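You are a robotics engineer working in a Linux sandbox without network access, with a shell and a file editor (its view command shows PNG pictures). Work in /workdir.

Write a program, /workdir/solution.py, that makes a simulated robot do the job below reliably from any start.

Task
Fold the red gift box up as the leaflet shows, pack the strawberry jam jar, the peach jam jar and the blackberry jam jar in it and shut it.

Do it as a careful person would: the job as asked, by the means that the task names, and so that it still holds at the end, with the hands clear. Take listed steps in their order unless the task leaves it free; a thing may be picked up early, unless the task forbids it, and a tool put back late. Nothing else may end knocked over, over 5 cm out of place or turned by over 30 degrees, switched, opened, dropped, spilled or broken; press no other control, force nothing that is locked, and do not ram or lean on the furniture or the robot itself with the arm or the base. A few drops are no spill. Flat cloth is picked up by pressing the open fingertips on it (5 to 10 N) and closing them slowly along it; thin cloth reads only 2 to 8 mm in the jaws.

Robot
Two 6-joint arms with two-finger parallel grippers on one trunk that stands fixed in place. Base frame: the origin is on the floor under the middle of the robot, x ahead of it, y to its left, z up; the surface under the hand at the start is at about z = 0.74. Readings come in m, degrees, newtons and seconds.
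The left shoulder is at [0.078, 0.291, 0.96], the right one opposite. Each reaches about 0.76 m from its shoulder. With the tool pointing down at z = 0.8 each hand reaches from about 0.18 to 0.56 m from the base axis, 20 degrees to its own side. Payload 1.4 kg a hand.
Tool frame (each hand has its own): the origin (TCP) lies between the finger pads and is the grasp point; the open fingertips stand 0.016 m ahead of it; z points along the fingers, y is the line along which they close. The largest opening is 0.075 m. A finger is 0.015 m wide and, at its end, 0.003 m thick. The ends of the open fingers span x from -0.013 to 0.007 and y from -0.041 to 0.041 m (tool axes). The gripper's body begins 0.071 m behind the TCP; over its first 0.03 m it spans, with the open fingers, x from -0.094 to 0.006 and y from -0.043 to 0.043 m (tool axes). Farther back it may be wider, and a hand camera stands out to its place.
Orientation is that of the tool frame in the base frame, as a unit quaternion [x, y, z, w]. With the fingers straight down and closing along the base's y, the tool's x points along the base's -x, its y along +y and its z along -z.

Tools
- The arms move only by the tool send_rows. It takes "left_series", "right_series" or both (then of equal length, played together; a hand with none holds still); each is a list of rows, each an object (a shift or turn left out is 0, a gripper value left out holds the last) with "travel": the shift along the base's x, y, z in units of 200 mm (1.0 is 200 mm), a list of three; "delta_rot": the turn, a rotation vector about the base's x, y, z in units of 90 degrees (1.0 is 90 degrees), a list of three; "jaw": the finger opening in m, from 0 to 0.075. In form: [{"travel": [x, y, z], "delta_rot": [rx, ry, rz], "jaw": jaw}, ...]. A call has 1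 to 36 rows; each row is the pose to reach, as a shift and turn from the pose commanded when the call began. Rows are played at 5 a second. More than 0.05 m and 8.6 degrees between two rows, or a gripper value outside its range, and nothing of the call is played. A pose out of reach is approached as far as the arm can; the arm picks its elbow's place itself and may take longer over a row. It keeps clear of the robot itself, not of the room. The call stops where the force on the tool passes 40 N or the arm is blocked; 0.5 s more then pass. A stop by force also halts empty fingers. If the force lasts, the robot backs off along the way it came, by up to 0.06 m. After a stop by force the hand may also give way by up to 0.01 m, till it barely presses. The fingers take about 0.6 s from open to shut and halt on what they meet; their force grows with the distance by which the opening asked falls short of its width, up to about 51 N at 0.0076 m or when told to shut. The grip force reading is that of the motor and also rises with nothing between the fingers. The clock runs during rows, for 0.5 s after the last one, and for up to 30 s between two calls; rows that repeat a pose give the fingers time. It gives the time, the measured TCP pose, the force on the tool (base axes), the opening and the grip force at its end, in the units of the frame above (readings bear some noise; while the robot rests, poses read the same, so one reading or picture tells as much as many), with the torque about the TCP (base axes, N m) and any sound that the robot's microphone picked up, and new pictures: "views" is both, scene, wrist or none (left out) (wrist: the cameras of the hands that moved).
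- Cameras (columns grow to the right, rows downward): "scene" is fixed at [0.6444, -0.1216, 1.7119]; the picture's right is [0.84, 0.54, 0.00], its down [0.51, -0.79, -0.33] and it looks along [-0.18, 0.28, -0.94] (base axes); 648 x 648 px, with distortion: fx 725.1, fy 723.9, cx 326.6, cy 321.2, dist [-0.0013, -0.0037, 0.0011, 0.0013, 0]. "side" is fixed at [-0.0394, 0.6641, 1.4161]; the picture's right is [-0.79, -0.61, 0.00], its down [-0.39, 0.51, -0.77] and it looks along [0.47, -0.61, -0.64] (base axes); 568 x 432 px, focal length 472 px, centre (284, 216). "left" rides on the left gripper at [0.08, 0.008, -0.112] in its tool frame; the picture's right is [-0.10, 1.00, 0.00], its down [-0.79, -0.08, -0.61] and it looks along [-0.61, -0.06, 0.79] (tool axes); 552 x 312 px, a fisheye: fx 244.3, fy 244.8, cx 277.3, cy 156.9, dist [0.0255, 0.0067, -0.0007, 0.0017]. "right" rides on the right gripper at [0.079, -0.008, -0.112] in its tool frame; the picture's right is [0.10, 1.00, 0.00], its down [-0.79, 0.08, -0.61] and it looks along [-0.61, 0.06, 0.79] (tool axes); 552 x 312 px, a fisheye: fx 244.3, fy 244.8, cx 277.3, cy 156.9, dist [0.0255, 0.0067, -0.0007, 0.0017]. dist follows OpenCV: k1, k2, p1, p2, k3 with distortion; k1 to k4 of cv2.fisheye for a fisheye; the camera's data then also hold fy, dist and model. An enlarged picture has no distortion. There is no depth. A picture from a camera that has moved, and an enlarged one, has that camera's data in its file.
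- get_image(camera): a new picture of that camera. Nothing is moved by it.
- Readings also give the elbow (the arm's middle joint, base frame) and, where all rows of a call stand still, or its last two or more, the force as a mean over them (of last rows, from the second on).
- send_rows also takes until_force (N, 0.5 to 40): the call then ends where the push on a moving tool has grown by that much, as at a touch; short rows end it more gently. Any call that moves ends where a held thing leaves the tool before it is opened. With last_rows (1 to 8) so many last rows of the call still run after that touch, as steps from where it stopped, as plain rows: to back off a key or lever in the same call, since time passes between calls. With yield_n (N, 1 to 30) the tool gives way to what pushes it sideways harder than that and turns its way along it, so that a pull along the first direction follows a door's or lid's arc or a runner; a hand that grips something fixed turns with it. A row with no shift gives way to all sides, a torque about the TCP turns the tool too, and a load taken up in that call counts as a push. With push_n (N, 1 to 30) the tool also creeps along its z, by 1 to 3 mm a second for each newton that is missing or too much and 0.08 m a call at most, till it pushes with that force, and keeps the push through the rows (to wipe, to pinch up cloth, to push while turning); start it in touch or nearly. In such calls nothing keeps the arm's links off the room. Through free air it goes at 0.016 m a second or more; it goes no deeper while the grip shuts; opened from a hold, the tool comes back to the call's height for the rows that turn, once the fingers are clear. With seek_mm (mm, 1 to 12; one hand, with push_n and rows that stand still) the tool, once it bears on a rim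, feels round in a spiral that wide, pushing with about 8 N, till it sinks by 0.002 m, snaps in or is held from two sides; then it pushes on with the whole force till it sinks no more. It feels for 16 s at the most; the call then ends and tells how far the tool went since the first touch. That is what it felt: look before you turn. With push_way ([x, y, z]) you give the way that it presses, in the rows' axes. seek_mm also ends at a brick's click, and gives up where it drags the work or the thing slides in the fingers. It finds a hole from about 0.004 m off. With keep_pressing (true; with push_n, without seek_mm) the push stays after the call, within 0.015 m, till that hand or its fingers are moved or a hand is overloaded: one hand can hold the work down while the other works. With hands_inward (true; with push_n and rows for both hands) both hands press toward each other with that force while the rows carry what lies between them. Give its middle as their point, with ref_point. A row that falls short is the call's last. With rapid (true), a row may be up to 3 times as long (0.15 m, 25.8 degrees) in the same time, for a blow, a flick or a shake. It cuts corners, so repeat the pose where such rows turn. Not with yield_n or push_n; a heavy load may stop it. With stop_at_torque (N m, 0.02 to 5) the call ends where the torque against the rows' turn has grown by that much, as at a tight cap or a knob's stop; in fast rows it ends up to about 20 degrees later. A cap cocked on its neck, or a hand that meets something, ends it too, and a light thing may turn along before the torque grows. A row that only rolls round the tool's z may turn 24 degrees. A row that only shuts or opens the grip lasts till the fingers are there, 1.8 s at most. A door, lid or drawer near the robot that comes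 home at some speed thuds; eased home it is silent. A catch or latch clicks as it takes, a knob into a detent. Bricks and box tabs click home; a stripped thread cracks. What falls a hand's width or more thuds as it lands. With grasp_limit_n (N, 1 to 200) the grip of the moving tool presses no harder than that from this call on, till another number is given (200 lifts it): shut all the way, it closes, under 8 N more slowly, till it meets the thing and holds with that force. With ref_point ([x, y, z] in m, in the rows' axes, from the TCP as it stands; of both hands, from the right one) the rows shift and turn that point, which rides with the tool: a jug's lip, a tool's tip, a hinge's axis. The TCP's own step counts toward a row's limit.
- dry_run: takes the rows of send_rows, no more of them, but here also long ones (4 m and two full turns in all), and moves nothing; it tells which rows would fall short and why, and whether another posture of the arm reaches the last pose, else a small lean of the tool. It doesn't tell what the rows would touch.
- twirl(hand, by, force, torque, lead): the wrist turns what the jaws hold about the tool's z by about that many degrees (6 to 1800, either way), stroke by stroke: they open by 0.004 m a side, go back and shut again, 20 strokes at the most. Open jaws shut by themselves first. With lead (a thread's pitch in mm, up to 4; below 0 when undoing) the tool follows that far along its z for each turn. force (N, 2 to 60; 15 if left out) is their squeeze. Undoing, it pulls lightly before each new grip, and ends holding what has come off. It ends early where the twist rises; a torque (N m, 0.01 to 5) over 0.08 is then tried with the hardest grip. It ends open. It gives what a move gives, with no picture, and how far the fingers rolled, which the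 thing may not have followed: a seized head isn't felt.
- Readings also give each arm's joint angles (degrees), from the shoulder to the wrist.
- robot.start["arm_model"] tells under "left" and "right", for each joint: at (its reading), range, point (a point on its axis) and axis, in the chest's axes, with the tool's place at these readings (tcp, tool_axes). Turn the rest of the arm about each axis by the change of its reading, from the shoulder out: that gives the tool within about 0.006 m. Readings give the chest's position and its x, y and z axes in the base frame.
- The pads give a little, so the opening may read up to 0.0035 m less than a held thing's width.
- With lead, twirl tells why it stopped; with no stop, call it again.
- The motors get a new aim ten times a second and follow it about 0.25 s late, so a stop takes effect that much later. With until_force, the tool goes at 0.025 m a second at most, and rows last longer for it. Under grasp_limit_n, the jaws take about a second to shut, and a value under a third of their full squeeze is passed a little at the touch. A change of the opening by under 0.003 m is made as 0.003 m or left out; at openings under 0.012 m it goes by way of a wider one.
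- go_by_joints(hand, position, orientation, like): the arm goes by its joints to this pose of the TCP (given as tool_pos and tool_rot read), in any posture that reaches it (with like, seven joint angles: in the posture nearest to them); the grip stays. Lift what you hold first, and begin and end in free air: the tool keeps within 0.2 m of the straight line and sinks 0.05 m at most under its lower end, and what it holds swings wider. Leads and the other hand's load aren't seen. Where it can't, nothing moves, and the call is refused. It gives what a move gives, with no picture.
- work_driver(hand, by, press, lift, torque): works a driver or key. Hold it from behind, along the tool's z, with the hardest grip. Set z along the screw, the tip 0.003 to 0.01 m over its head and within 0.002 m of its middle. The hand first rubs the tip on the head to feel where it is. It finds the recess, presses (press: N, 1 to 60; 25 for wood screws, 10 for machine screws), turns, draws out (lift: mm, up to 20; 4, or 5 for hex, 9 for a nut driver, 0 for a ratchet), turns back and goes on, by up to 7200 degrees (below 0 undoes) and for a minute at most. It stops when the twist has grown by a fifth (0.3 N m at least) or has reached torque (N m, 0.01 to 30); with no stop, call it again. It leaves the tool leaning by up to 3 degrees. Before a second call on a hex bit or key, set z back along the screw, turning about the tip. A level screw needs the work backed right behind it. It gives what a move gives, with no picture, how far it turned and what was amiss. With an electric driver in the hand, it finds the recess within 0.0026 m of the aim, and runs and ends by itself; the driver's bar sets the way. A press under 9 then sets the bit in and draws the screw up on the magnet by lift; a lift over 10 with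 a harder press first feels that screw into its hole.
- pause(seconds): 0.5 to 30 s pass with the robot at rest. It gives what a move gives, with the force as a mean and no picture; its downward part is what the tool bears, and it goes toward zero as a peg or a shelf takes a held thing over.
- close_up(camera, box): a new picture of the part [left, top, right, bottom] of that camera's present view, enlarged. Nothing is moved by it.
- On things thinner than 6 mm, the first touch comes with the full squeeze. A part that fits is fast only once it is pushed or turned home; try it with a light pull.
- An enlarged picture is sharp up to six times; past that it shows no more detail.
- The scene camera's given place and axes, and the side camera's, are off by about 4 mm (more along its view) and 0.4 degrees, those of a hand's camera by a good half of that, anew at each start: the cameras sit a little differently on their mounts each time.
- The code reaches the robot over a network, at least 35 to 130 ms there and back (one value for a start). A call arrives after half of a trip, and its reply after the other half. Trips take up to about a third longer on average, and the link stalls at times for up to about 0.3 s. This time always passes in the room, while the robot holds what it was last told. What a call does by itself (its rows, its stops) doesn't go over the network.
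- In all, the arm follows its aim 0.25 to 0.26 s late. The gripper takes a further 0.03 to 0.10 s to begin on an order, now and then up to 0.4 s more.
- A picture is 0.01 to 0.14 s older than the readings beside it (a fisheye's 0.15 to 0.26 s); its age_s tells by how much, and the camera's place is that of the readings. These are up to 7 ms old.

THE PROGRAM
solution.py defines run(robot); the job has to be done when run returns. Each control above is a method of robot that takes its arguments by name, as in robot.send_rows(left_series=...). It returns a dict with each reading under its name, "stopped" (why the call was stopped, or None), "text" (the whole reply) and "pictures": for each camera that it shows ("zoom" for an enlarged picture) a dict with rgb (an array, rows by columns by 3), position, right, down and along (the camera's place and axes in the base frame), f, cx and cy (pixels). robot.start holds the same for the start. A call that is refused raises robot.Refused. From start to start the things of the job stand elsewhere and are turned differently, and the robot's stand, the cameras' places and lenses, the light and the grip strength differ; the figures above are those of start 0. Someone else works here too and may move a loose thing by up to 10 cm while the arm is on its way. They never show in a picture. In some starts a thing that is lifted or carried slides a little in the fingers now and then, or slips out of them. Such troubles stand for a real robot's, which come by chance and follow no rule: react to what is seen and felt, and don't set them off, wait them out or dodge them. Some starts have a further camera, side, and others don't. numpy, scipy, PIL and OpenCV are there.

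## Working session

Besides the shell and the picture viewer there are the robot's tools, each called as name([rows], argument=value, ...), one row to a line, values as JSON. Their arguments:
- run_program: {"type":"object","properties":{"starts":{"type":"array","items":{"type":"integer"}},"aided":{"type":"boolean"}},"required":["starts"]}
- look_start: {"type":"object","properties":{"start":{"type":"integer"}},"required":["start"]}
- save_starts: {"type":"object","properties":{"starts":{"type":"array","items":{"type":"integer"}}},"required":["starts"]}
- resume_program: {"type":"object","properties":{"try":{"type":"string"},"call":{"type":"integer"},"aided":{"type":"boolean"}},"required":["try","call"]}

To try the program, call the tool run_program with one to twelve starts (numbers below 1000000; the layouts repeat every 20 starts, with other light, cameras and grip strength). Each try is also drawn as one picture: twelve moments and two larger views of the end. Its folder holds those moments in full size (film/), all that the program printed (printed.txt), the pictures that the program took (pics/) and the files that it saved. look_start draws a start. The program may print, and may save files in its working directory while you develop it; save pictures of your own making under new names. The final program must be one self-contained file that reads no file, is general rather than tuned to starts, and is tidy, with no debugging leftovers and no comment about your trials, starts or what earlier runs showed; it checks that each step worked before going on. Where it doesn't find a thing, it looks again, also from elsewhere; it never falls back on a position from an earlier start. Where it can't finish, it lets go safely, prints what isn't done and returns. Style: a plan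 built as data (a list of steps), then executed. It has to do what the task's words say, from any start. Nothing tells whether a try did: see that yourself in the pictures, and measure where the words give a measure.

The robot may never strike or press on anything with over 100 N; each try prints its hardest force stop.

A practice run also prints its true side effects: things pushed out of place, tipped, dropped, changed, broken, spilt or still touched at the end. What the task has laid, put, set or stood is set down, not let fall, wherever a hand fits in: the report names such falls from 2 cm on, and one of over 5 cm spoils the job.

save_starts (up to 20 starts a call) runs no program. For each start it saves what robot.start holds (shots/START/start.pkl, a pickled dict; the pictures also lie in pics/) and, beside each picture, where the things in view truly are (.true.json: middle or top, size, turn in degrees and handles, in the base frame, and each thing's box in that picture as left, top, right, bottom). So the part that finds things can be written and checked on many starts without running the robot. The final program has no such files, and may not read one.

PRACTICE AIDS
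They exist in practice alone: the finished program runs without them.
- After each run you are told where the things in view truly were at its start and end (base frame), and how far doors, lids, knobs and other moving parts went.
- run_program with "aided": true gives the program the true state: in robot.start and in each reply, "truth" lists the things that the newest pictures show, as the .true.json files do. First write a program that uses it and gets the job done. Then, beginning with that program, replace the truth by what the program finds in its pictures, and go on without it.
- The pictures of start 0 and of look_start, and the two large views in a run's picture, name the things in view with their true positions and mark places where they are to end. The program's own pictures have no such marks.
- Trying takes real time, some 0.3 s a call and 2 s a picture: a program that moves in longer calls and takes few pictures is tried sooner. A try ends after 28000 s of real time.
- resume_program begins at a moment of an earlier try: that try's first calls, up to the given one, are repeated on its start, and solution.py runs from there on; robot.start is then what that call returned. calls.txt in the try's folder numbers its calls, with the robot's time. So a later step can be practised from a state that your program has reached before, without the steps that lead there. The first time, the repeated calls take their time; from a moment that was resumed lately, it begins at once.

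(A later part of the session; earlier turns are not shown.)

```bash
cd /workdir; ls; ls src dev; wc -l src/*.py
```

```text
dev
pics
runs
shots
solution.py
src
start0
dev:
aid.py
an
arm.py
box.py
c1.py
cal10.pkl
conv.py
dist.py
dry.py
dry2.py
dry3.py
e1.py
e10.py
e11.py
e12.py
e13.py
e14.py
e15.py
e16.py
e17.py
e18.py
e19.py
e2.py
e20.py
e21.py
e22.py
e23.py
e24.py
e25.py
e26.py
e27.py
e28.py
e29.py
e3.py
e30.py
e31.py
e32.py
e33.py
e4.py
e5.py
e6.py
e7.py
e8.py
e9.py
from.sh
head.py
lib.py
log.sh
mk.sh
mont.py
ortho.png
prim.py
push.py
state
t_cal.py
t_cal2.py
t_cal3.py
t_find.py
t_fing.py
t_fing2.py
t_fing3.py
t_room.py
x1.py
x2.py
x3.py
x4.py

src:
a_geometry.py
b_arm.py
c_box.py
d_vision.py
e_rig.py
f_room.py
g_job.py
h_survey.py
i_walls.py
j_sides.py
k_pack.py
y_plan.py
  110 src/a_geometry.py
  209 src/b_arm.py
   77 src/c_box.py
  167 src/d_vision.py
  138 src/e_rig.py
  122 src/f_room.py
  126 src/g_job.py
  184 src/h_survey.py
  197 src/i_walls.py
  104 src/j_sides.py
  150 src/k_pack.py
   85 src/y_plan.py
 1669 total
```

```bash
cd /workdir; cat src/a_geometry.py src/b_arm.py src/c_box.py
```

```text
"""Fold the red gift box, pack the three jam jars in it and shut it.

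Lengths are in mm, angles in degrees, forces in N.  Poses are 4 x 4 matrices.
The box frame has x along the box (to its right), y toward the lid and z up
from the table.  An end of the box is -1 (left) or +1 (right).
"""
from collections import namedtuple
from functools import lru_cache
from itertools import product

import cv2
import numpy as np
from numpy.linalg import inv, norm
from scipy.sparse.csgraph import dijkstra
from scipy.spatial import cKDTree
from scipy.spatial.distance import cdist
from scipy.spatial.transform import Rotation

TABLE = 740.0
X, Y, Z = np.eye(3)
HANDS = ('left', 'right')
OTHER = {'left': 'right', 'right': 'left'}


class Trouble(Exception):
    """A step did not go as planned; it may be tried again."""


# ---------------------------------------------------------------- geometry

def unit(v):
    v = np.asarray(v, float)
    return v / (norm(v, axis=-1, keepdims=True) + 1e-12)


def sin(angle):
    return np.sin(np.radians(angle))


def cos(angle):
    return np.cos(np.radians(angle))


def heading(angle):
    return np.array([cos(angle), sin(angle), 0.0])


def rot(axis, angle):
    x, y, z = axis
    K = np.array([[0, -z, y], [z, 0, -x], [-y, x, 0.0]])
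    return np.eye(3) + sin(angle) * K + (1 - cos(angle)) * K @ K


def turn_of(R):
    return np.degrees(Rotation.from_matrix(R).as_rotvec())


def pose(R=np.eye(3), p=(0, 0, 0)):
    T = np.eye(4)
    T[:3, :3], T[:3, 3] = R, p
    return T


def shift(*p):
    return pose(p=np.hstack(p))


def twist(x):
    return pose(rot(unit(x[3:]), norm(x[3:])), x[:3])


def apply(T, points):
    return np.asarray(points, float) @ T[:3, :3].T + T[:3, 3]


def on_table(x, y, yaw):
    return pose(rot(Z, yaw), (x, y, TABLE))


def place_of(T):
    return np.array([T[0, 3], T[1, 3], np.degrees(np.arctan2(T[1, 0], T[0, 0]))])


def apart(A, B):
    """Distance and angle between two poses."""
    return norm(B[:3, 3] - A[:3, 3]), norm(turn_of(B[:3, :3] @ A[:3, :3].T))


def blend(A, B, t):
    w = turn_of(B[:3, :3] @ A[:3, :3].T)
    return pose(rot(unit(w), t * norm(w)) @ A[:3, :3], A[:3, 3] + t * (B[:3, 3] - A[:3, 3]))


def polyline(corners, step):
    return np.vstack([np.linspace(a, b, int(norm(np.subtract(b, a)) / step) + 1, endpoint=False)
                      for a, b in zip(corners, corners[1:])] + [corners[-1]])


def solve_robustly(residuals, start, scale, spread, mean=0.0, rounds=3):
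    """Least squares that discounts outliers, with a Gaussian prior on the unknowns."""
    x, spread = np.array(start, float), np.asarray(spread, float)
    for _ in range(rounds):
        r = residuals(x)
        J = np.array([(residuals(x + d) - r) / 1e-3 for d in np.eye(len(x)) * 1e-3]).T
        w = 1 / (scale ** 2 + r ** 2)
        H = J.T @ (J * w[:, None]) + np.diag(spread ** -2.0)
        x = x - np.linalg.solve(H, J.T @ (w * r) + (x - mean) / spread ** 2)
    return x, residuals(x), np.sqrt(np.diag(inv(H)))


# ---------------------------------------------------------------- the arms

JOINTS = [0, 1, 3, 4, 5, 6]
STIFFNESS = np.array([80, 80, 80, 10, 10, 10.0])      # of the joints, N m per radian
LINK_WEIGHTS = np.array([1.47, 0.98, 0.47, 0.4, 0.7]) * 9.81
# How far a joint trails its command: by friction, by more of it for each N m, by weight that is not made up for.
FRICTION = np.array([0.31, 0.1, 0.1, 0.6, 0.54, 0.6])
GEAR_FRICTION = np.array([0, 0.118, 0.16, 0.78, 0.9, 0.7])
DROOP = np.array([0, 0.008, 0.043, 0, 0, 0])
# What lies between a motor's reading and its link: sag per N m, free play, backlash.
SAG = np.array([0, 0.045, 0.01, 0.35, 0.2, 0.3])
PLAY = np.array([0, 0, 0, 0.15, 0.15, 0.15])
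BACKLASH = np.array([0.14, 0.06, 0.02, 0.075, 0.09, 0.12])
# The unknowns of an arm: the pose of its foot, its joints' offsets, the pose of its camera.
ERROR_MEAN = np.r_[0, 0, -1.3, 0, -0.8, 0, 0, 0.55, np.zeros(10)]
ERROR_SPREAD = np.r_[14, 6, 2, 0.25, 0.3, 0.35, 0.35, 0.15, 0.35, 2.2, 1.7, 1.6, 2.3, 1.3, 2, 0.2, 0.2, 0.2]
FREE = np.zeros(6)
TIP = np.array([0, 0, 16.0])
OPEN = 75
LINK_RADIUS = 42
MOST_GIVE = 92      # commanded much farther beyond what it presses on, an arm counts as blocked


def read_pose(reply, side):
    return pose(Rotation.from_quat(reply[side + '_tool_rot']).as_matrix(),
                np.multiply(reply[side + '_tool_pos'], 1000))


def camera_pose(picture):
    axes = np.c_[picture['right'], picture['down'], picture['along']]
    return pose(Rotation.from_matrix(axes).as_matrix(), np.multiply(picture['position'], 1000))


@lru_cache(maxsize=None)
def hand_points(gap):
    """Points on the surface of a hand, in its tool frame."""
    parts = []
    for s in (-1, 1):
        for z, y, back in (((16, -15, -32, -50, -68), (0, 0, 2, 4, 4), (-6, -38, -55, -94, -94)),
                           ((16, -10, -32, -50, -68), (2.5, 7, 18, 27, 27), (-6, -32, -55, -94, -94))):
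            for t in (0, 0.33, 0.67, 1):
                parts.append(np.c_[6 + t * (np.array(back) - 6), s * (gap / 2 + np.array(y)), z])
    rack = max(44, 65 - gap / 2)
    for z, front, back, y in ((-64, 6, -94, 44), (-86, 6, -94, 44), (-68, -5, -85, rack), (-86, -5, -85, rack)):
        parts.append([(front, y, z), (front, -y, z), (back, -y, z), (back, y, z), (front, y, z)])
    parts += [[(-44 + 29 * cos(a), 29 * sin(a), z) for z in (-86, -200)] for a in range(0, 360, 60)]
    parts.append([(-15, 0, -123), (75, 0, -123)])
    parts += [[(85 + x, y, -121 + z) for y in (-19, 19)] for x, z in ((15, 0), (-15, 0), (0, 15), (0, -15))]
    return np.vstack([polyline(part, 13) for part in parts])


class Chain:
    """The kinematics of one arm, as its motors read."""

    def __init__(self, start, side):
        model = start['arm_model'][side]
        chest = pose(np.array(start['chest axes']).T, np.multiply(start['chest position'], 1000))
        self.q0 = np.array(model['at'])[JOINTS]
        self.limits = np.array(model['range'])[JOINTS]
        self.points = apply(chest, np.array(model['point'])[JOINTS] * 1000)
        self.axes = unit(np.array(model['axis'])[JOINTS] @ chest[:3, :3].T)
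        axes = Rotation.from_matrix(chest[:3, :3] @ np.array(model['tool_axes']).T).as_matrix()
        self.T0 = pose(axes, apply(chest, np.multiply(model['tcp'], 1000)))

    def links(self, q):
        """The tool's pose and each joint's place and axis."""
        R, p, points, axes = np.eye(3), np.zeros(3), [], []
        for point, axis, angle in zip(self.points, self.axes, q - self.q0):
            points.append(R @ point + p)
            axes.append(R @ axis)
            Q = rot(axis, angle)
            p, R = p + R @ (point - Q @ point), R @ Q
        return pose(R, p) @ self.T0, np.array(points), np.array(axes)

    def tool(self, q):
        return self.links(q)[0]

    def jacobian(self, q):
        """The tool's pose and its motion (m, radians) for a radian of each joint."""
        T, points, axes = self.links(q)
        return T, np.vstack([np.cross(axes, T[:3, 3] - points).T / 1000, axes.T])

    def load(self, q, push=FREE):
        """Joint torques (N m) from the arm's weight, less those of a push by the tool."""
        T, P, axes = self.links(q)
        centres = np.array([(P[1] + P[2]) / 2, (P[2] + P[3]) / 2, (P[3] + P[4]) / 2, P[5],
                            apply(T, [-35, 0, -110])])
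        torque = np.zeros(6)
        for j in range(1, 6):
            lever = LINK_WEIGHTS[j - 1:] @ (centres[j - 1:] - P[j]) / 1000
            torque[j] = axes[j, 1] * lever[0] - axes[j, 0] * lever[1]
        return torque - self.jacobian(q)[1].T @ push if push.any() else torque

    def reach(self, G, q, rounds=30):
        """Joint angles near q that give the pose G, and by how much they miss it."""
        weight = np.array([1, 1, 1, 0.2, 0.2, 0.2])
        for _ in range(rounds):
            T, J = self.jacobian(q)
            miss = weight * np.r_[(G[:3, 3] - T[:3, 3]) / 1000, np.radians(turn_of(G[:3, :3] @ T[:3, :3].T))]
            if norm(miss) < 2e-5:
                break
            J = J * weight[:, None]
            step = np.degrees(np.linalg.solve(J.T @ J + 1e-5 * np.eye(6), J.T @ miss))
            q = np.clip(q + step * min(1, 25 / (max(abs(step)) + 1e-9)), *self.limits.T)
        return q, norm(miss) * 1000

    def posture(self, G):
        """The elbow-up joint angles for a pose, in closed form; None out of reach."""
        P, A = self.points, self.axes
        out0 = np.cross(A[1], Z)
        out0 *= np.sign(out0 @ (P[3] - P[0]))
        across0, z0, z = np.cross(Z, out0), self.T0[:3, 2], G[:3, 2]
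        wrist0 = P[5] + A[5] * ((P[4] - P[5]) @ A[5])
        wrist = apply(G @ inv(self.T0), wrist0)
        out = unit((wrist - P[0]) * [1, 1, 0])

        def plane(v, way):
            return complex(v @ way, -v[2])
        upper, fore, last = (plane(v, out0) for v in (P[2] - P[1], P[3] - P[2], wrist0 - P[3]))
        hand = plane(z, out) / (abs(plane(z, out)) + 1e-12) * abs(last)
        span = plane(wrist - P[0], out) - plane(P[1] - P[0], out0) - hand
        k = (abs(upper) ** 2 + abs(span) ** 2 - abs(fore) ** 2) / (2 * abs(upper) * abs(span))
        if abs(k) >= 1:
            return None
        elbow = span / abs(span) * abs(upper) * np.exp(-1j * np.arccos(k))
        t = np.angle([elbow / upper, (span - elbow) / fore, hand / last])
        change = np.degrees([np.arctan2(out @ across0, out @ out0), t[0], t[1] - t[0], t[2] - t[1],
                             np.arcsin(z0 @ across0) - np.arcsin(np.clip(z @ np.cross(Z, out), -1, 1)), 0])
        sign = np.sign((A * [Z, across0, across0, across0, np.cross(across0, wrist0 - P[3]), z0]).sum(1))
        change *= sign
        rest = self.tool(self.q0 + change)[:3, :3].T @ G[:3, :3]
        change[5] = sign[5] * np.degrees(np.arctan2(rest[1, 0], rest[0, 0]))
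        middle = self.limits.mean(1)
        return (self.q0 + change - middle + 180) % 360 - 180 + middle

    def margin(self, q):
        """How far a posture is from the nearest joint limit, or from an elbow that is nearly straight."""
        return -99 if q is None else min((q - self.limits[:, 0]).min(), (self.limits[:, 1] - q).min(), q[2] - 32)


Row = namedtuple('Row', 'command q way push jaw')


class Arm:
    """One arm: where its tool truly is, and what to command to get it somewhere."""

    def __init__(self, start, side):
        self.side, self.chain = side, Chain(start, side)
        self.errors = ERROR_MEAN
        self.mount = inv(read_pose(start, side)) @ camera_pose(start['pictures'][side])
        self.read(start)
        self.row = Row(read_pose(start, side), self.q, np.zeros(6), FREE, OPEN)
        self.bias, self.cargo = np.zeros(6), np.zeros((0, 3))

    def read(self, reply):
        coarse = np.array(reply[self.side + '_joint angles'], float)[JOINTS]
        self.q = self.chain.reach(read_pose(reply, self.side), coarse, 4)[0]
        self.gap = reply[self.side + '_finger_gap'] * 1000
        self.force = np.array(reply[self.side + '_wrist_force'])

    def true_pose(self, q, way=0.0, push=FREE, errors=None):
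        """The tool's true pose at readings q; way tells how each joint last turned."""
        e = self.errors if errors is None else errors
        load = self.chain.load(q, push)
        bent = q + e[6:12] + SAG * (load - [0, 8, 5, 0, 0, 0]) + PLAY * np.tanh(load / 0.1) - BACKLASH * way
        foot = shift(self.chain.points[0])
        return foot @ twist(e[:6]) @ inv(foot) @ self.chain.tool(bent)

    def camera(self, q, way, push=FREE, errors=None):
        e = self.errors if errors is None else errors
        return self.true_pose(q, way, push, e) @ twist(e[12:]) @ self.mount

    @property
    def now(self):
        return self.true_pose(self.q, self.row.way, self.row.push)

    @property
    def aim(self):
        return self.true_pose(self.row.q, self.row.way, self.row.push)

    def posture(self, G):
        """About the readings at which the tool truly has the pose G; None out of reach."""
        q = self.chain.posture(G @ shift(0, 0, -10))
        return q if q is None else self.chain.posture(G @ inv(self.true_pose(q)) @ self.chain.tool(q))

    def solve(self, G, q, way=0.0, push=FREE):
        """The readings near q at which the tool truly has the pose G."""
        for _ in range(3):
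            q, miss = self.chain.reach(G @ inv(self.true_pose(q, way, push)) @ self.chain.tool(q), q)
        if miss > 3:
            raise Trouble(f'out of the {self.side} arm\'s reach')
        return q

    def make_row(self, q, way, push, jaw):
        """Command beyond q by what joint friction and the wanted push take up."""
        load = self.chain.load(q, push)
        lag = way * (FRICTION + GEAR_FRICTION * abs(load)) - DROOP * load
        T, J = self.chain.jacobian(q)
        give = np.degrees(J.T @ push / STIFFNESS)
        give *= min(1, MOST_GIVE / (apart(T, self.chain.tool(q + give))[0] + 1e-9))
        return Row(self.chain.tool(q + lag + give + self.bias), q, way, push, jaw)

    def body(self, q, gap):
        """Points on the hand and what it carries, and points along the middle of the links."""
        joints = self.chain.links(q)[1]
        links = np.vstack([np.linspace(a, b, 8) for a, b in zip(joints[1:5], joints[2:6])])
        return apply(self.true_pose(q), np.vstack([hand_points(round(gap)), self.cargo])), links


# ---------------------------------------------------------------- the box

Panel = namedtuple('Panel', 'parent crease axis outline')
END = {-1: 'L', 1: 'R'}
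HAND_AT = {-1: 'left', 1: 'right'}
CARD = 3.0


def cut_blank():
    """The panels of the flat blank, each after the one that it hangs on."""
    def across(half):
        return half + [(-x, y) for x, y in half[::-1] if x]

    def along(half):
        return half + [(x, -y) for x, y in half[::-1]]
    panels = {
        'base': (None, (0, 0), X, across([(90.7, -46.6), (90.7, 46.6)])),
        'front': ('base', (0, -46.6), -X,
                  across([(0, -93.4), (5.4, -95), (9.3, -99), (11, -104.2), (87.5, -104.2), (87.5, -46.6)])),
        'back': ('base', (0, 46.6), X, across([(87.5, 46.6), (87.5, 104.4)])),
        'lid': ('back', (0, 104.4), X, across([(80, 104.4), (80, 194.6)])),
        'tuck': ('lid', (0, 194.6), X,
                 across([(74.6, 194.6), (74.6, 223), (73, 231.8), (68.3, 238.8), (61.3, 243.6), (52.4, 245.2)]))}
    ear = [(87.4, 49.8), (125.4, 49.8), (129.4, 53.9), (129.4, 86.5), (104.6, 101.1), (87.4, 102.2)]
    wing = [(79.4, 107.2), (87, 108.6), (95.5, 112.2), (103.5, 117.8), (112, 125.5), (120, 134.5),
            (127.9, 145.2), (127.9, 170.2), (79.4, 187.3)]
    for e, end in END.items():
        for name, parent, crease, outline in (
                ('front ear', 'front', 87.4, [(x, -y) for x, y in ear]),
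                ('back ear', 'back', 87.4, ear),
                ('wing', 'lid', 79.4, wing),
                ('outer', 'base', 90.7, along([(90.7, 46.8), (96, 47.8), (149.2, 47.8)])),
                ('top', 'outer' + end, 149.2, along([(149.2, 43.7), (155.7, 43.7)])),
                ('inner', 'top' + end, 155.7, along([(155.7, 43.7), (211, 40.7), (211, 10), (214, 8.2)]))):
            panels[name + end] = (parent, (e * crease, 0), -e * Y, [(e * x, y) for x, y in outline])
    return {name: Panel(parent, np.r_[crease, CARD / 2], axis, np.array([(*p, CARD / 2) for p in outline]))
            for name, (parent, crease, axis, outline) in panels.items()}


def fill(outline, step=5):
    """Points all over a panel."""
    low, high = outline.min(0), outline.max(0)
    contour = outline[:, :2].astype('f4')
    grid = [(x, y, CARD / 2) for x in np.arange(low[0], high[0], step) for y in np.arange(low[1], high[1], step)
            if cv2.pointPolygonTest(contour, (float(x), float(y)), False) > 0]
    return np.vstack([polyline([*outline, outline[0]], step), *grid])


PANELS = cut_blank()
FACES = {name: fill(panel.outline) for name, panel in PANELS.items()}
RIMS = {name: polyline([*panel.outline, panel.outline[0]], 6) for name, panel in PANELS.items()}
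FLAT = dict.fromkeys(PANELS, 0.0)


def frames(angles, B=np.eye(4)):
    """For each panel, the move that takes it from the flat blank to where it is."""
    out = {}
    for name, panel in PANELS.items():
        R = rot(panel.axis, angles.get(name, 0))
        out[name] = out.get(panel.parent, B) @ pose(R, panel.crease - R @ panel.crease)
    return out


def surface(angles, B=np.eye(4)):
    return np.vstack([apply(T, FACES[name]) for name, T in frames(angles, B).items()])


def lineage(name):
    return [name] + lineage(PANELS[name].parent) if name else []


def face(name, angles):
    """A panel's crease, its direction away from the crease and its inner normal, in the box frame."""
    panel, T = PANELS[name], frames(angles)[name]
    return apply(T, panel.crease), T[:3, :3] @ np.cross(Z, panel.axis), T[:3, 2]
```

```bash
cd /workdir; cat src/d_vision.py src/e_rig.py
```

```text
# ---------------------------------------------------------------- pictures

class View:
    """A picture, its camera's pose, and which pixels show red card or bare table."""

    def __init__(self, picture, T=None):
        self.picture = picture
        self.T = camera_pose(picture) if T is None else T
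        self.rgb = cv2.GaussianBlur(picture['rgb'].astype('f4'), (0, 0), 0.8)
        r, g, b = np.moveaxis(self.rgb, 2, 0)
        warm, yellow = (r - g) / (r + g + 10), (g - b) / (g + b + 10)
        self.red = (warm > 0.27) & (yellow < 0.2) & (r > 22)
        wood = (warm < 0.2) & (yellow > 0.07) & (g > 45)
        hue = [np.median(c[wood]) if wood.any() else 0 for c in (warm, yellow)]
        self.wood = wood & (warm < hue[0] + 0.09) & (yellow > 0.62 * hue[1])

    def project(self, points, T=None):
        p, T = self.picture, self.T if T is None else T
        d = (np.reshape(points, (-1, 3)) - T[:3, 3]) @ T[:3, :3]
        k = p.get('dist')
        if p.get('model') == 'fisheye':
            r = np.hypot(d[:, 0], d[:, 1]) + 1e-9
            t = np.arctan2(r, d[:, 2])
            xy = d[:, :2] * (t * np.polyval([*k[3::-1], 1], np.minimum(t * t, 2.5)) / r)[:, None]
        else:
            xy = d[:, :2] / np.maximum(d[:, 2:], 1)
            if k is not None:
                x, y = xy.T
                r2 = np.minimum(x * x + y * y, 2)
                g = 1 + r2 * (k[0] + r2 * k[1])
                xy = np.c_[x * g + 2 * k[2] * x * y + k[3] * (r2 + 2 * x * x),
                           y * g + k[2] * (r2 + 2 * y * y) + 2 * k[3] * x * y]
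        return xy * [p['f'], p.get('fy', p['f'])] + [p['cx'], p['cy']]

    def from_above(self, image, xs, ys, z):
        """The image as a map of the level plane at z; index it by [x, y]."""
        gx, gy = np.meshgrid(xs, ys, indexing='ij')
        pixels = self.project(np.stack([gx, gy, np.full(gx.shape, z)], -1))
        return sample(image, pixels.reshape(*gx.shape, 2))

    def draw(self, placed, names=PANELS, mask=None):
        """The outline of panels, as this camera would see it."""
        mask = np.zeros(self.red.shape, 'u1') if mask is None else mask.copy()
        for name in names:
            rim = RIMS[name]
            faces = self.project(apply(placed[name], np.vstack([rim - Z, rim + Z])))
            for polygon in np.clip(faces * 8, -2e4, 2e4).round().astype('i4').reshape(2, -1, 2):
                cv2.fillPoly(mask, [polygon], 1, shift=3)
        return mask

    def rim_points(self, placed):
        """Points of the box's silhouette: their panels, places and outward normals in the picture."""
        mask, found = self.draw(placed), []
        for index, (name, rim) in enumerate(RIMS.items()):
            T = placed[name]
            points = apply(T, (rim[1:] + rim[:-1]) / 2)
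            u = self.project(points)
            along = unit(self.project(points + unit(np.diff(rim, axis=0)) @ T[:3, :3].T) - u)
            thick = self.project(points + T[:3, 2]) - u
            for normal in (along[:, ::-1] * [1, -1], along[:, ::-1] * [-1, 1]):
                edge = points + T[:3, 2] * CARD / 2 * np.sign((thick * normal).sum(1))[:, None]
                found.append(np.c_[np.full(len(edge), index), edge, normal])
        found = np.vstack(found)
        beyond = self.project(found[:, 1:4])[:, None] + found[:, None, 4:] * np.array([1.6, 3, 5])[:, None]
        found = found[sample(1 - mask, beyond).min(1) > 0.5]
        return found[:, 0].astype(int), found[:, 1:4], found[:, 4:]

    def find_rim(self, points, normals, reach, T=None):
        """Look along the normals for where red card meets the table."""
        steps = np.arange(-reach - 3, reach + 3.01, 0.5)
        u = self.project(points, T)
        pixels = u[:, None] + normals[:, None] * steps[:, None]
        green = sample(self.rgb[..., 1], pixels)
        fits = (sample(self.red, pixels)[:, :-12] > 0.6) & (sample(self.wood, pixels)[:, 12:] > 0.6)
        rise = (green[:, 7:-5] - green[:, 5:-7]) / (green[:, 12:] + 5)
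        offset, good = strongest(rise, fits, steps[6:-6])
        return u + normals * offset[:, None], good


def sample(image, pixels):
    pixels = np.asarray(pixels, 'f4')
    return cv2.remap(image.astype('f4'), pixels[..., 0], pixels[..., 1], cv2.INTER_LINEAR)


def strongest(rise, fits, steps):
    """For each row of rise, the place of its best peak between the steps, and whether it has one."""
    score = np.where(fits, rise * (1 - 0.3 * abs(steps) / steps[-1]), 0)
    rows, best = np.arange(len(rise)), np.clip(score.argmax(1), 1, len(steps) - 2)
    before, peak, after = (rise[rows, best + k] for k in (-1, 0, 1))
    nudge = 0.25 * (before - after) / np.minimum(before - 2 * peak + after, -1e-6)
    return steps[best] + nudge, (score[rows, best] > 0.06) & (abs(nudge) < 0.8)


def locate_camera(view, B, reaches, spread):
    """The camera's true pose, from the outline of the flat blank at B; also how many edge points agree."""
    placed, x = frames(FLAT, B), np.zeros(6)
    _, points, normals = view.rim_points(placed)
    for reach in reaches:
        if len(points) < 30:
            return view.T, 0
        seen, good = view.find_rim(points, normals, reach, view.T @ twist(x))
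        if good.sum() < 30:
            return view.T, 0

        def misses(x):
            return ((view.project(points[good], view.T @ twist(x)) - seen[good]) * normals[good]).sum(1)
        x, miss, _ = solve_robustly(misses, x, reach / 5, spread)
    return view.T @ twist(x), int((abs(miss) < 0.6).sum())


def search_box(view, angles, around=None):
    """The rough place (x, y, yaw) of the box with these folds, anywhere on the table or around a place."""
    cell, size = 5, 321
    centre = np.array([400.0, 150.0]) if around is None else around[:2]
    xs, ys = (c + cell * (np.arange(size) - size // 2) for c in centre)
    evidence = view.from_above(view.red.astype('f4') - view.wood, xs, ys, TABLE)
    reach = 70 if around is None else 28
    best = (-np.inf, None)
    for yaw in np.arange(-180, 180, 4.0) if around is None else around[2] + np.arange(-48, 49, 4.0):
        mask = view.draw(frames(angles, on_table(*centre, yaw)))
        shape = view.from_above(mask, xs[90:-90], ys[90:-90], TABLE)
        score = cv2.matchTemplate(evidence, shape, cv2.TM_CCORR)[90 - reach:91 + reach, 90 - reach:91 + reach]
        cells = np.unravel_index(score.argmax(), score.shape)
        if score.max() > best[0]:
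            best = (score.max(), np.r_[centre + cell * (np.array(cells) - reach), yaw])
    return best[1]


def fit_box(views, place, angles, doubts, reaches=(8, 5, 3, 2)):
    """Fit the box's place, and the folds named in doubts (with their spreads), to its silhouette.

    Gives the place, the angles, how uncertain each unknown stays and the share of the rim that agrees.
    """
    names = list(doubts)
    mean = np.r_[place, [angles[name] for name in names]]
    spread = np.r_[20, 20, 10, list(doubts.values())]
    hangs_on = np.array([[name in lineage(panel) for name in names] for panel in PANELS]).reshape(len(PANELS), -1)
    x = mean.copy()
    for reach in reaches:
        B = on_table(*x[:3])
        placed = frames({**angles, **dict(zip(names, x[3:]))}, B)
        misses, slopes, scales, in_sight = [np.zeros(0)], [np.zeros((0, len(x)))], [np.zeros(0)], 0
        for view in views:
            panels, points, normals = view.rim_points(placed)
            if not len(points):
                continue
            near = 2.5 if view.picture.get('model') == 'fisheye' else 1
            seen, good = view.find_rim(points, normals, reach * near)
            u = view.project(points)
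            in_sight += (sample(view.red | view.wood, u[:, None] + normals[:, None] * [[-3], [3]]).min(1) > 0.5).sum()
            motions = [np.tile(X, (len(points), 1)), np.tile(Y, (len(points), 1)),
                       np.cross(Z, points - B[:3, 3]) * np.radians(1)]
            for k, name in enumerate(names):
                T, panel = placed[name], PANELS[name]
                swing = np.cross(T[:3, :3] @ panel.axis, points - apply(T, panel.crease))
                motions.append(swing * np.radians(1) * hangs_on[panels, k, None])
            slope = np.array([((view.project(points + m / 10) - u) * normals).sum(1) * 10 for m in motions]).T
            misses.append(((u - seen) * normals).sum(1)[good])
            slopes.append(slope[good])
            scales.append(np.full(good.sum(), reach * near / 3))
        miss, slope, scale = np.concatenate(misses), np.vstack(slopes), np.concatenate(scales)
        x0 = x
        x, miss, doubt = solve_robustly(lambda x: miss + slope @ (x - x0), x, scale, spread, mean)
    agreeing = (abs(miss) < 1.5 * scale).sum()
    return x[:3], {**angles, **dict(zip(names, x[3:]))}, doubt, agreeing / max(in_sight, 25)


# ---------------------------------------------------------------- moving

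Aim = namedtuple('Aim', 'T push jaw', defaults=(FREE, None))


def lean(toward, tilt, camera):
    """Tool axes: the fingers point down, tilted toward a level direction; the camera's side is given."""
    x = unit([camera[0], camera[1], 0])
    return rot(np.cross(unit([toward[0], toward[1], 0]), Z), tilt) @ np.c_[x, np.cross(-Z, x), -Z]


def at(place, R, point=TIP, force=None, jaw=None):
    """The aim that puts a point of the tool at a place, pushing there with a force."""
    push = FREE if force is None else np.r_[force, np.cross(R @ point, force) / 1000]
    return Aim(pose(R, place - R @ point), push, jaw)


def fingertip(R, toward, gap, corner=0):
    """The end of the pad of the finger that lies toward a direction."""
    return TIP + [corner, np.sign(R[:, 1] @ toward) * gap / 2, 0]


def placed(B, aim):
    return Aim(B @ aim.T, (aim.push.reshape(2, 3) @ B[:3, :3].T).ravel(), aim.jaw)


def backed(aim, distance):
    """The same aim, drawn back along the fingers and without its push."""
    return Aim(aim.T @ shift(0, 0, -distance), FREE, aim.jaw)


def raised(aim, height):
    return Aim(shift(0, 0, height) @ aim.T, FREE, aim.jaw)


class Rig:
    """Both arms, and the calls that move them."""

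    def __init__(self, robot):
        self.robot = robot
        self.arms = {side: Arm(robot.start, side) for side in HANDS}
        self.clicks = 0

    def move(self, hand, aims, speed=20, spin=5, rest=2, **options):
        """Take the tool through the aims on straight lines, by at most speed mm and spin degrees a row."""
        arm, rows = self.arms[hand], []
        last, row = Aim(arm.aim, arm.row.push, arm.row.jaw), arm.row
        for aim in aims:
            aim = aim._replace(jaw=last.jaw if aim.jaw is None else aim.jaw)
            distance, angle = apart(last.T, aim.T)
            count = int(np.ceil(max(distance / speed, angle / spin, norm((aim.push - last.push)[:3]) / 2.5,
                                    abs(aim.jaw - last.jaw) / max(speed, 5), 0.1)))
            steps = np.arange(1, count + 1.0)
            if rest and aim.T is aims[-1].T and distance > 8 * count:
                steps = np.insert(steps, -1, count - 0.25)
            for t in steps / count:
                push = last.push + t * (aim.push - last.push)
                q = arm.solve(blend(last.T, aim.T, t), row.q, row.way, push)
                way = np.clip(row.way + (q - row.q) / 0.12, -1, 1)
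                row = arm.make_row(q, way, push, last.jaw + t * (aim.jaw - last.jaw))
                rows.append(row)
            last = aim
        return self.play({hand: rows + [row] * rest}, **options)

    def swing(self, routes, jaw=None, rest=2, **options):
        """Take free arms through postures, joint by joint; the fingers go to jaw at the end."""
        plans = {}
        for hand, route in routes.items():
            arm = self.arms[hand]
            arm.bias, row, plans[hand] = np.zeros(6), arm.row, []
            for goal in route:
                for q in np.linspace(row.q, goal, int(abs(goal - row.q).max() / 6.5) + 2)[1:]:
                    way = np.clip(row.way + (q - row.q) / 0.12, -1, 1)
                    row = arm.make_row(q, way, FREE, row.jaw)
                    plans[hand].append(row)
                plans[hand].append(row)
            plans[hand].append(row if jaw is None else row._replace(jaw=jaw))
        count = max(map(len, plans.values())) + rest - 2
        return self.play({hand: rows + rows[-1:] * (count - len(rows)) for hand, rows in plans.items()}, **options)

    def grip(self, hand, jaw, force=200, rows=4):
        """Move the fingers alone; gives the opening at which they end."""
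        arm = self.arms[hand]
        self.play({hand: [arm.row._replace(jaw=jaw)] * rows}, grasp_limit_n=force)
        return arm.gap

    def settle(self, hand, tolerance=2.5, limit=1):
        """Nudge an arm until its fingertips are where they are aimed, by at most limit degrees a joint."""
        arm = self.arms[hand]
        for _ in range(3):
            if norm(apply(arm.now, TIP) - apply(arm.aim, TIP)) < tolerance:
                break
            row, miss = arm.row, arm.row.q - arm.q
            off = abs(miss) > 0.2
            arm.bias = np.clip(arm.bias + (miss - 0.15 * np.sign(miss)) * (off & (miss * row.way > 0)), -limit, limit)
            self.play({hand: [arm.make_row(row.q, np.where(off, np.sign(miss), row.way), row.push, row.jaw)] * 2})

    def play(self, plans, views='none', **options):
        queue, commands = [], {hand: self.arms[hand].row.command for hand in plans}
        for rows in zip(*plans.values()):
            rows = dict(zip(plans, rows))
            count = int(max(max(np.divide(apart(commands[h], rows[h].command), (46, 8.2))) for h in rows)) + 1
            queue += [{h: row._replace(command=blend(commands[h], row.command, k / count)) for h, row in rows.items()}
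                      for k in range(1, count + 1)]
            commands = {h: row.command for h, row in rows.items()}
        slips = 0
        while queue:
            batch = queue[:36]
            series = {hand + '_series': [self.order(hand, rows[hand]) for rows in batch] for hand in plans}
            if views != 'none' and len(queue) <= 36:
                options['views'] = views
            reply = self.robot.send_rows(**series, **options)
            for arm in self.arms.values():
                arm.read(reply)
            for hand, row in batch[-1].items():
                self.arms[hand].row = row
            self.clicks += 'click' in str(reply.get('heard'))
            stop = reply['stopped'] or next((key for key in reply if 'out of reach' in key), None)
            if not stop:
                queue = queue[36:]
                continue
            for hand in plans:
                arm = self.arms[hand]
                arm.row = Row(read_pose(reply, hand), arm.q, np.zeros(6), FREE, arm.row.jaw)
            slips += 1
            if 'left the tool' not in stop or slips > 3:
                raise Trouble(stop)
            done = int(''.join(filter(str.isdigit, stop.split('row')[-1][:4])) or 1)
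            return self.play({h: [rows[h] for rows in queue[min(done, len(batch)) - 1:]] for h in plans}, **options)
        return reply

    def order(self, hand, row):
        start = self.arms[hand].row.command
        return {'travel': list((row.command[:3, 3] - start[:3, 3]) / 200),
                'delta_rot': list(turn_of(row.command[:3, :3] @ start[:3, :3].T) / 90),
                'jaw': float(row.jaw) / 1000}
```

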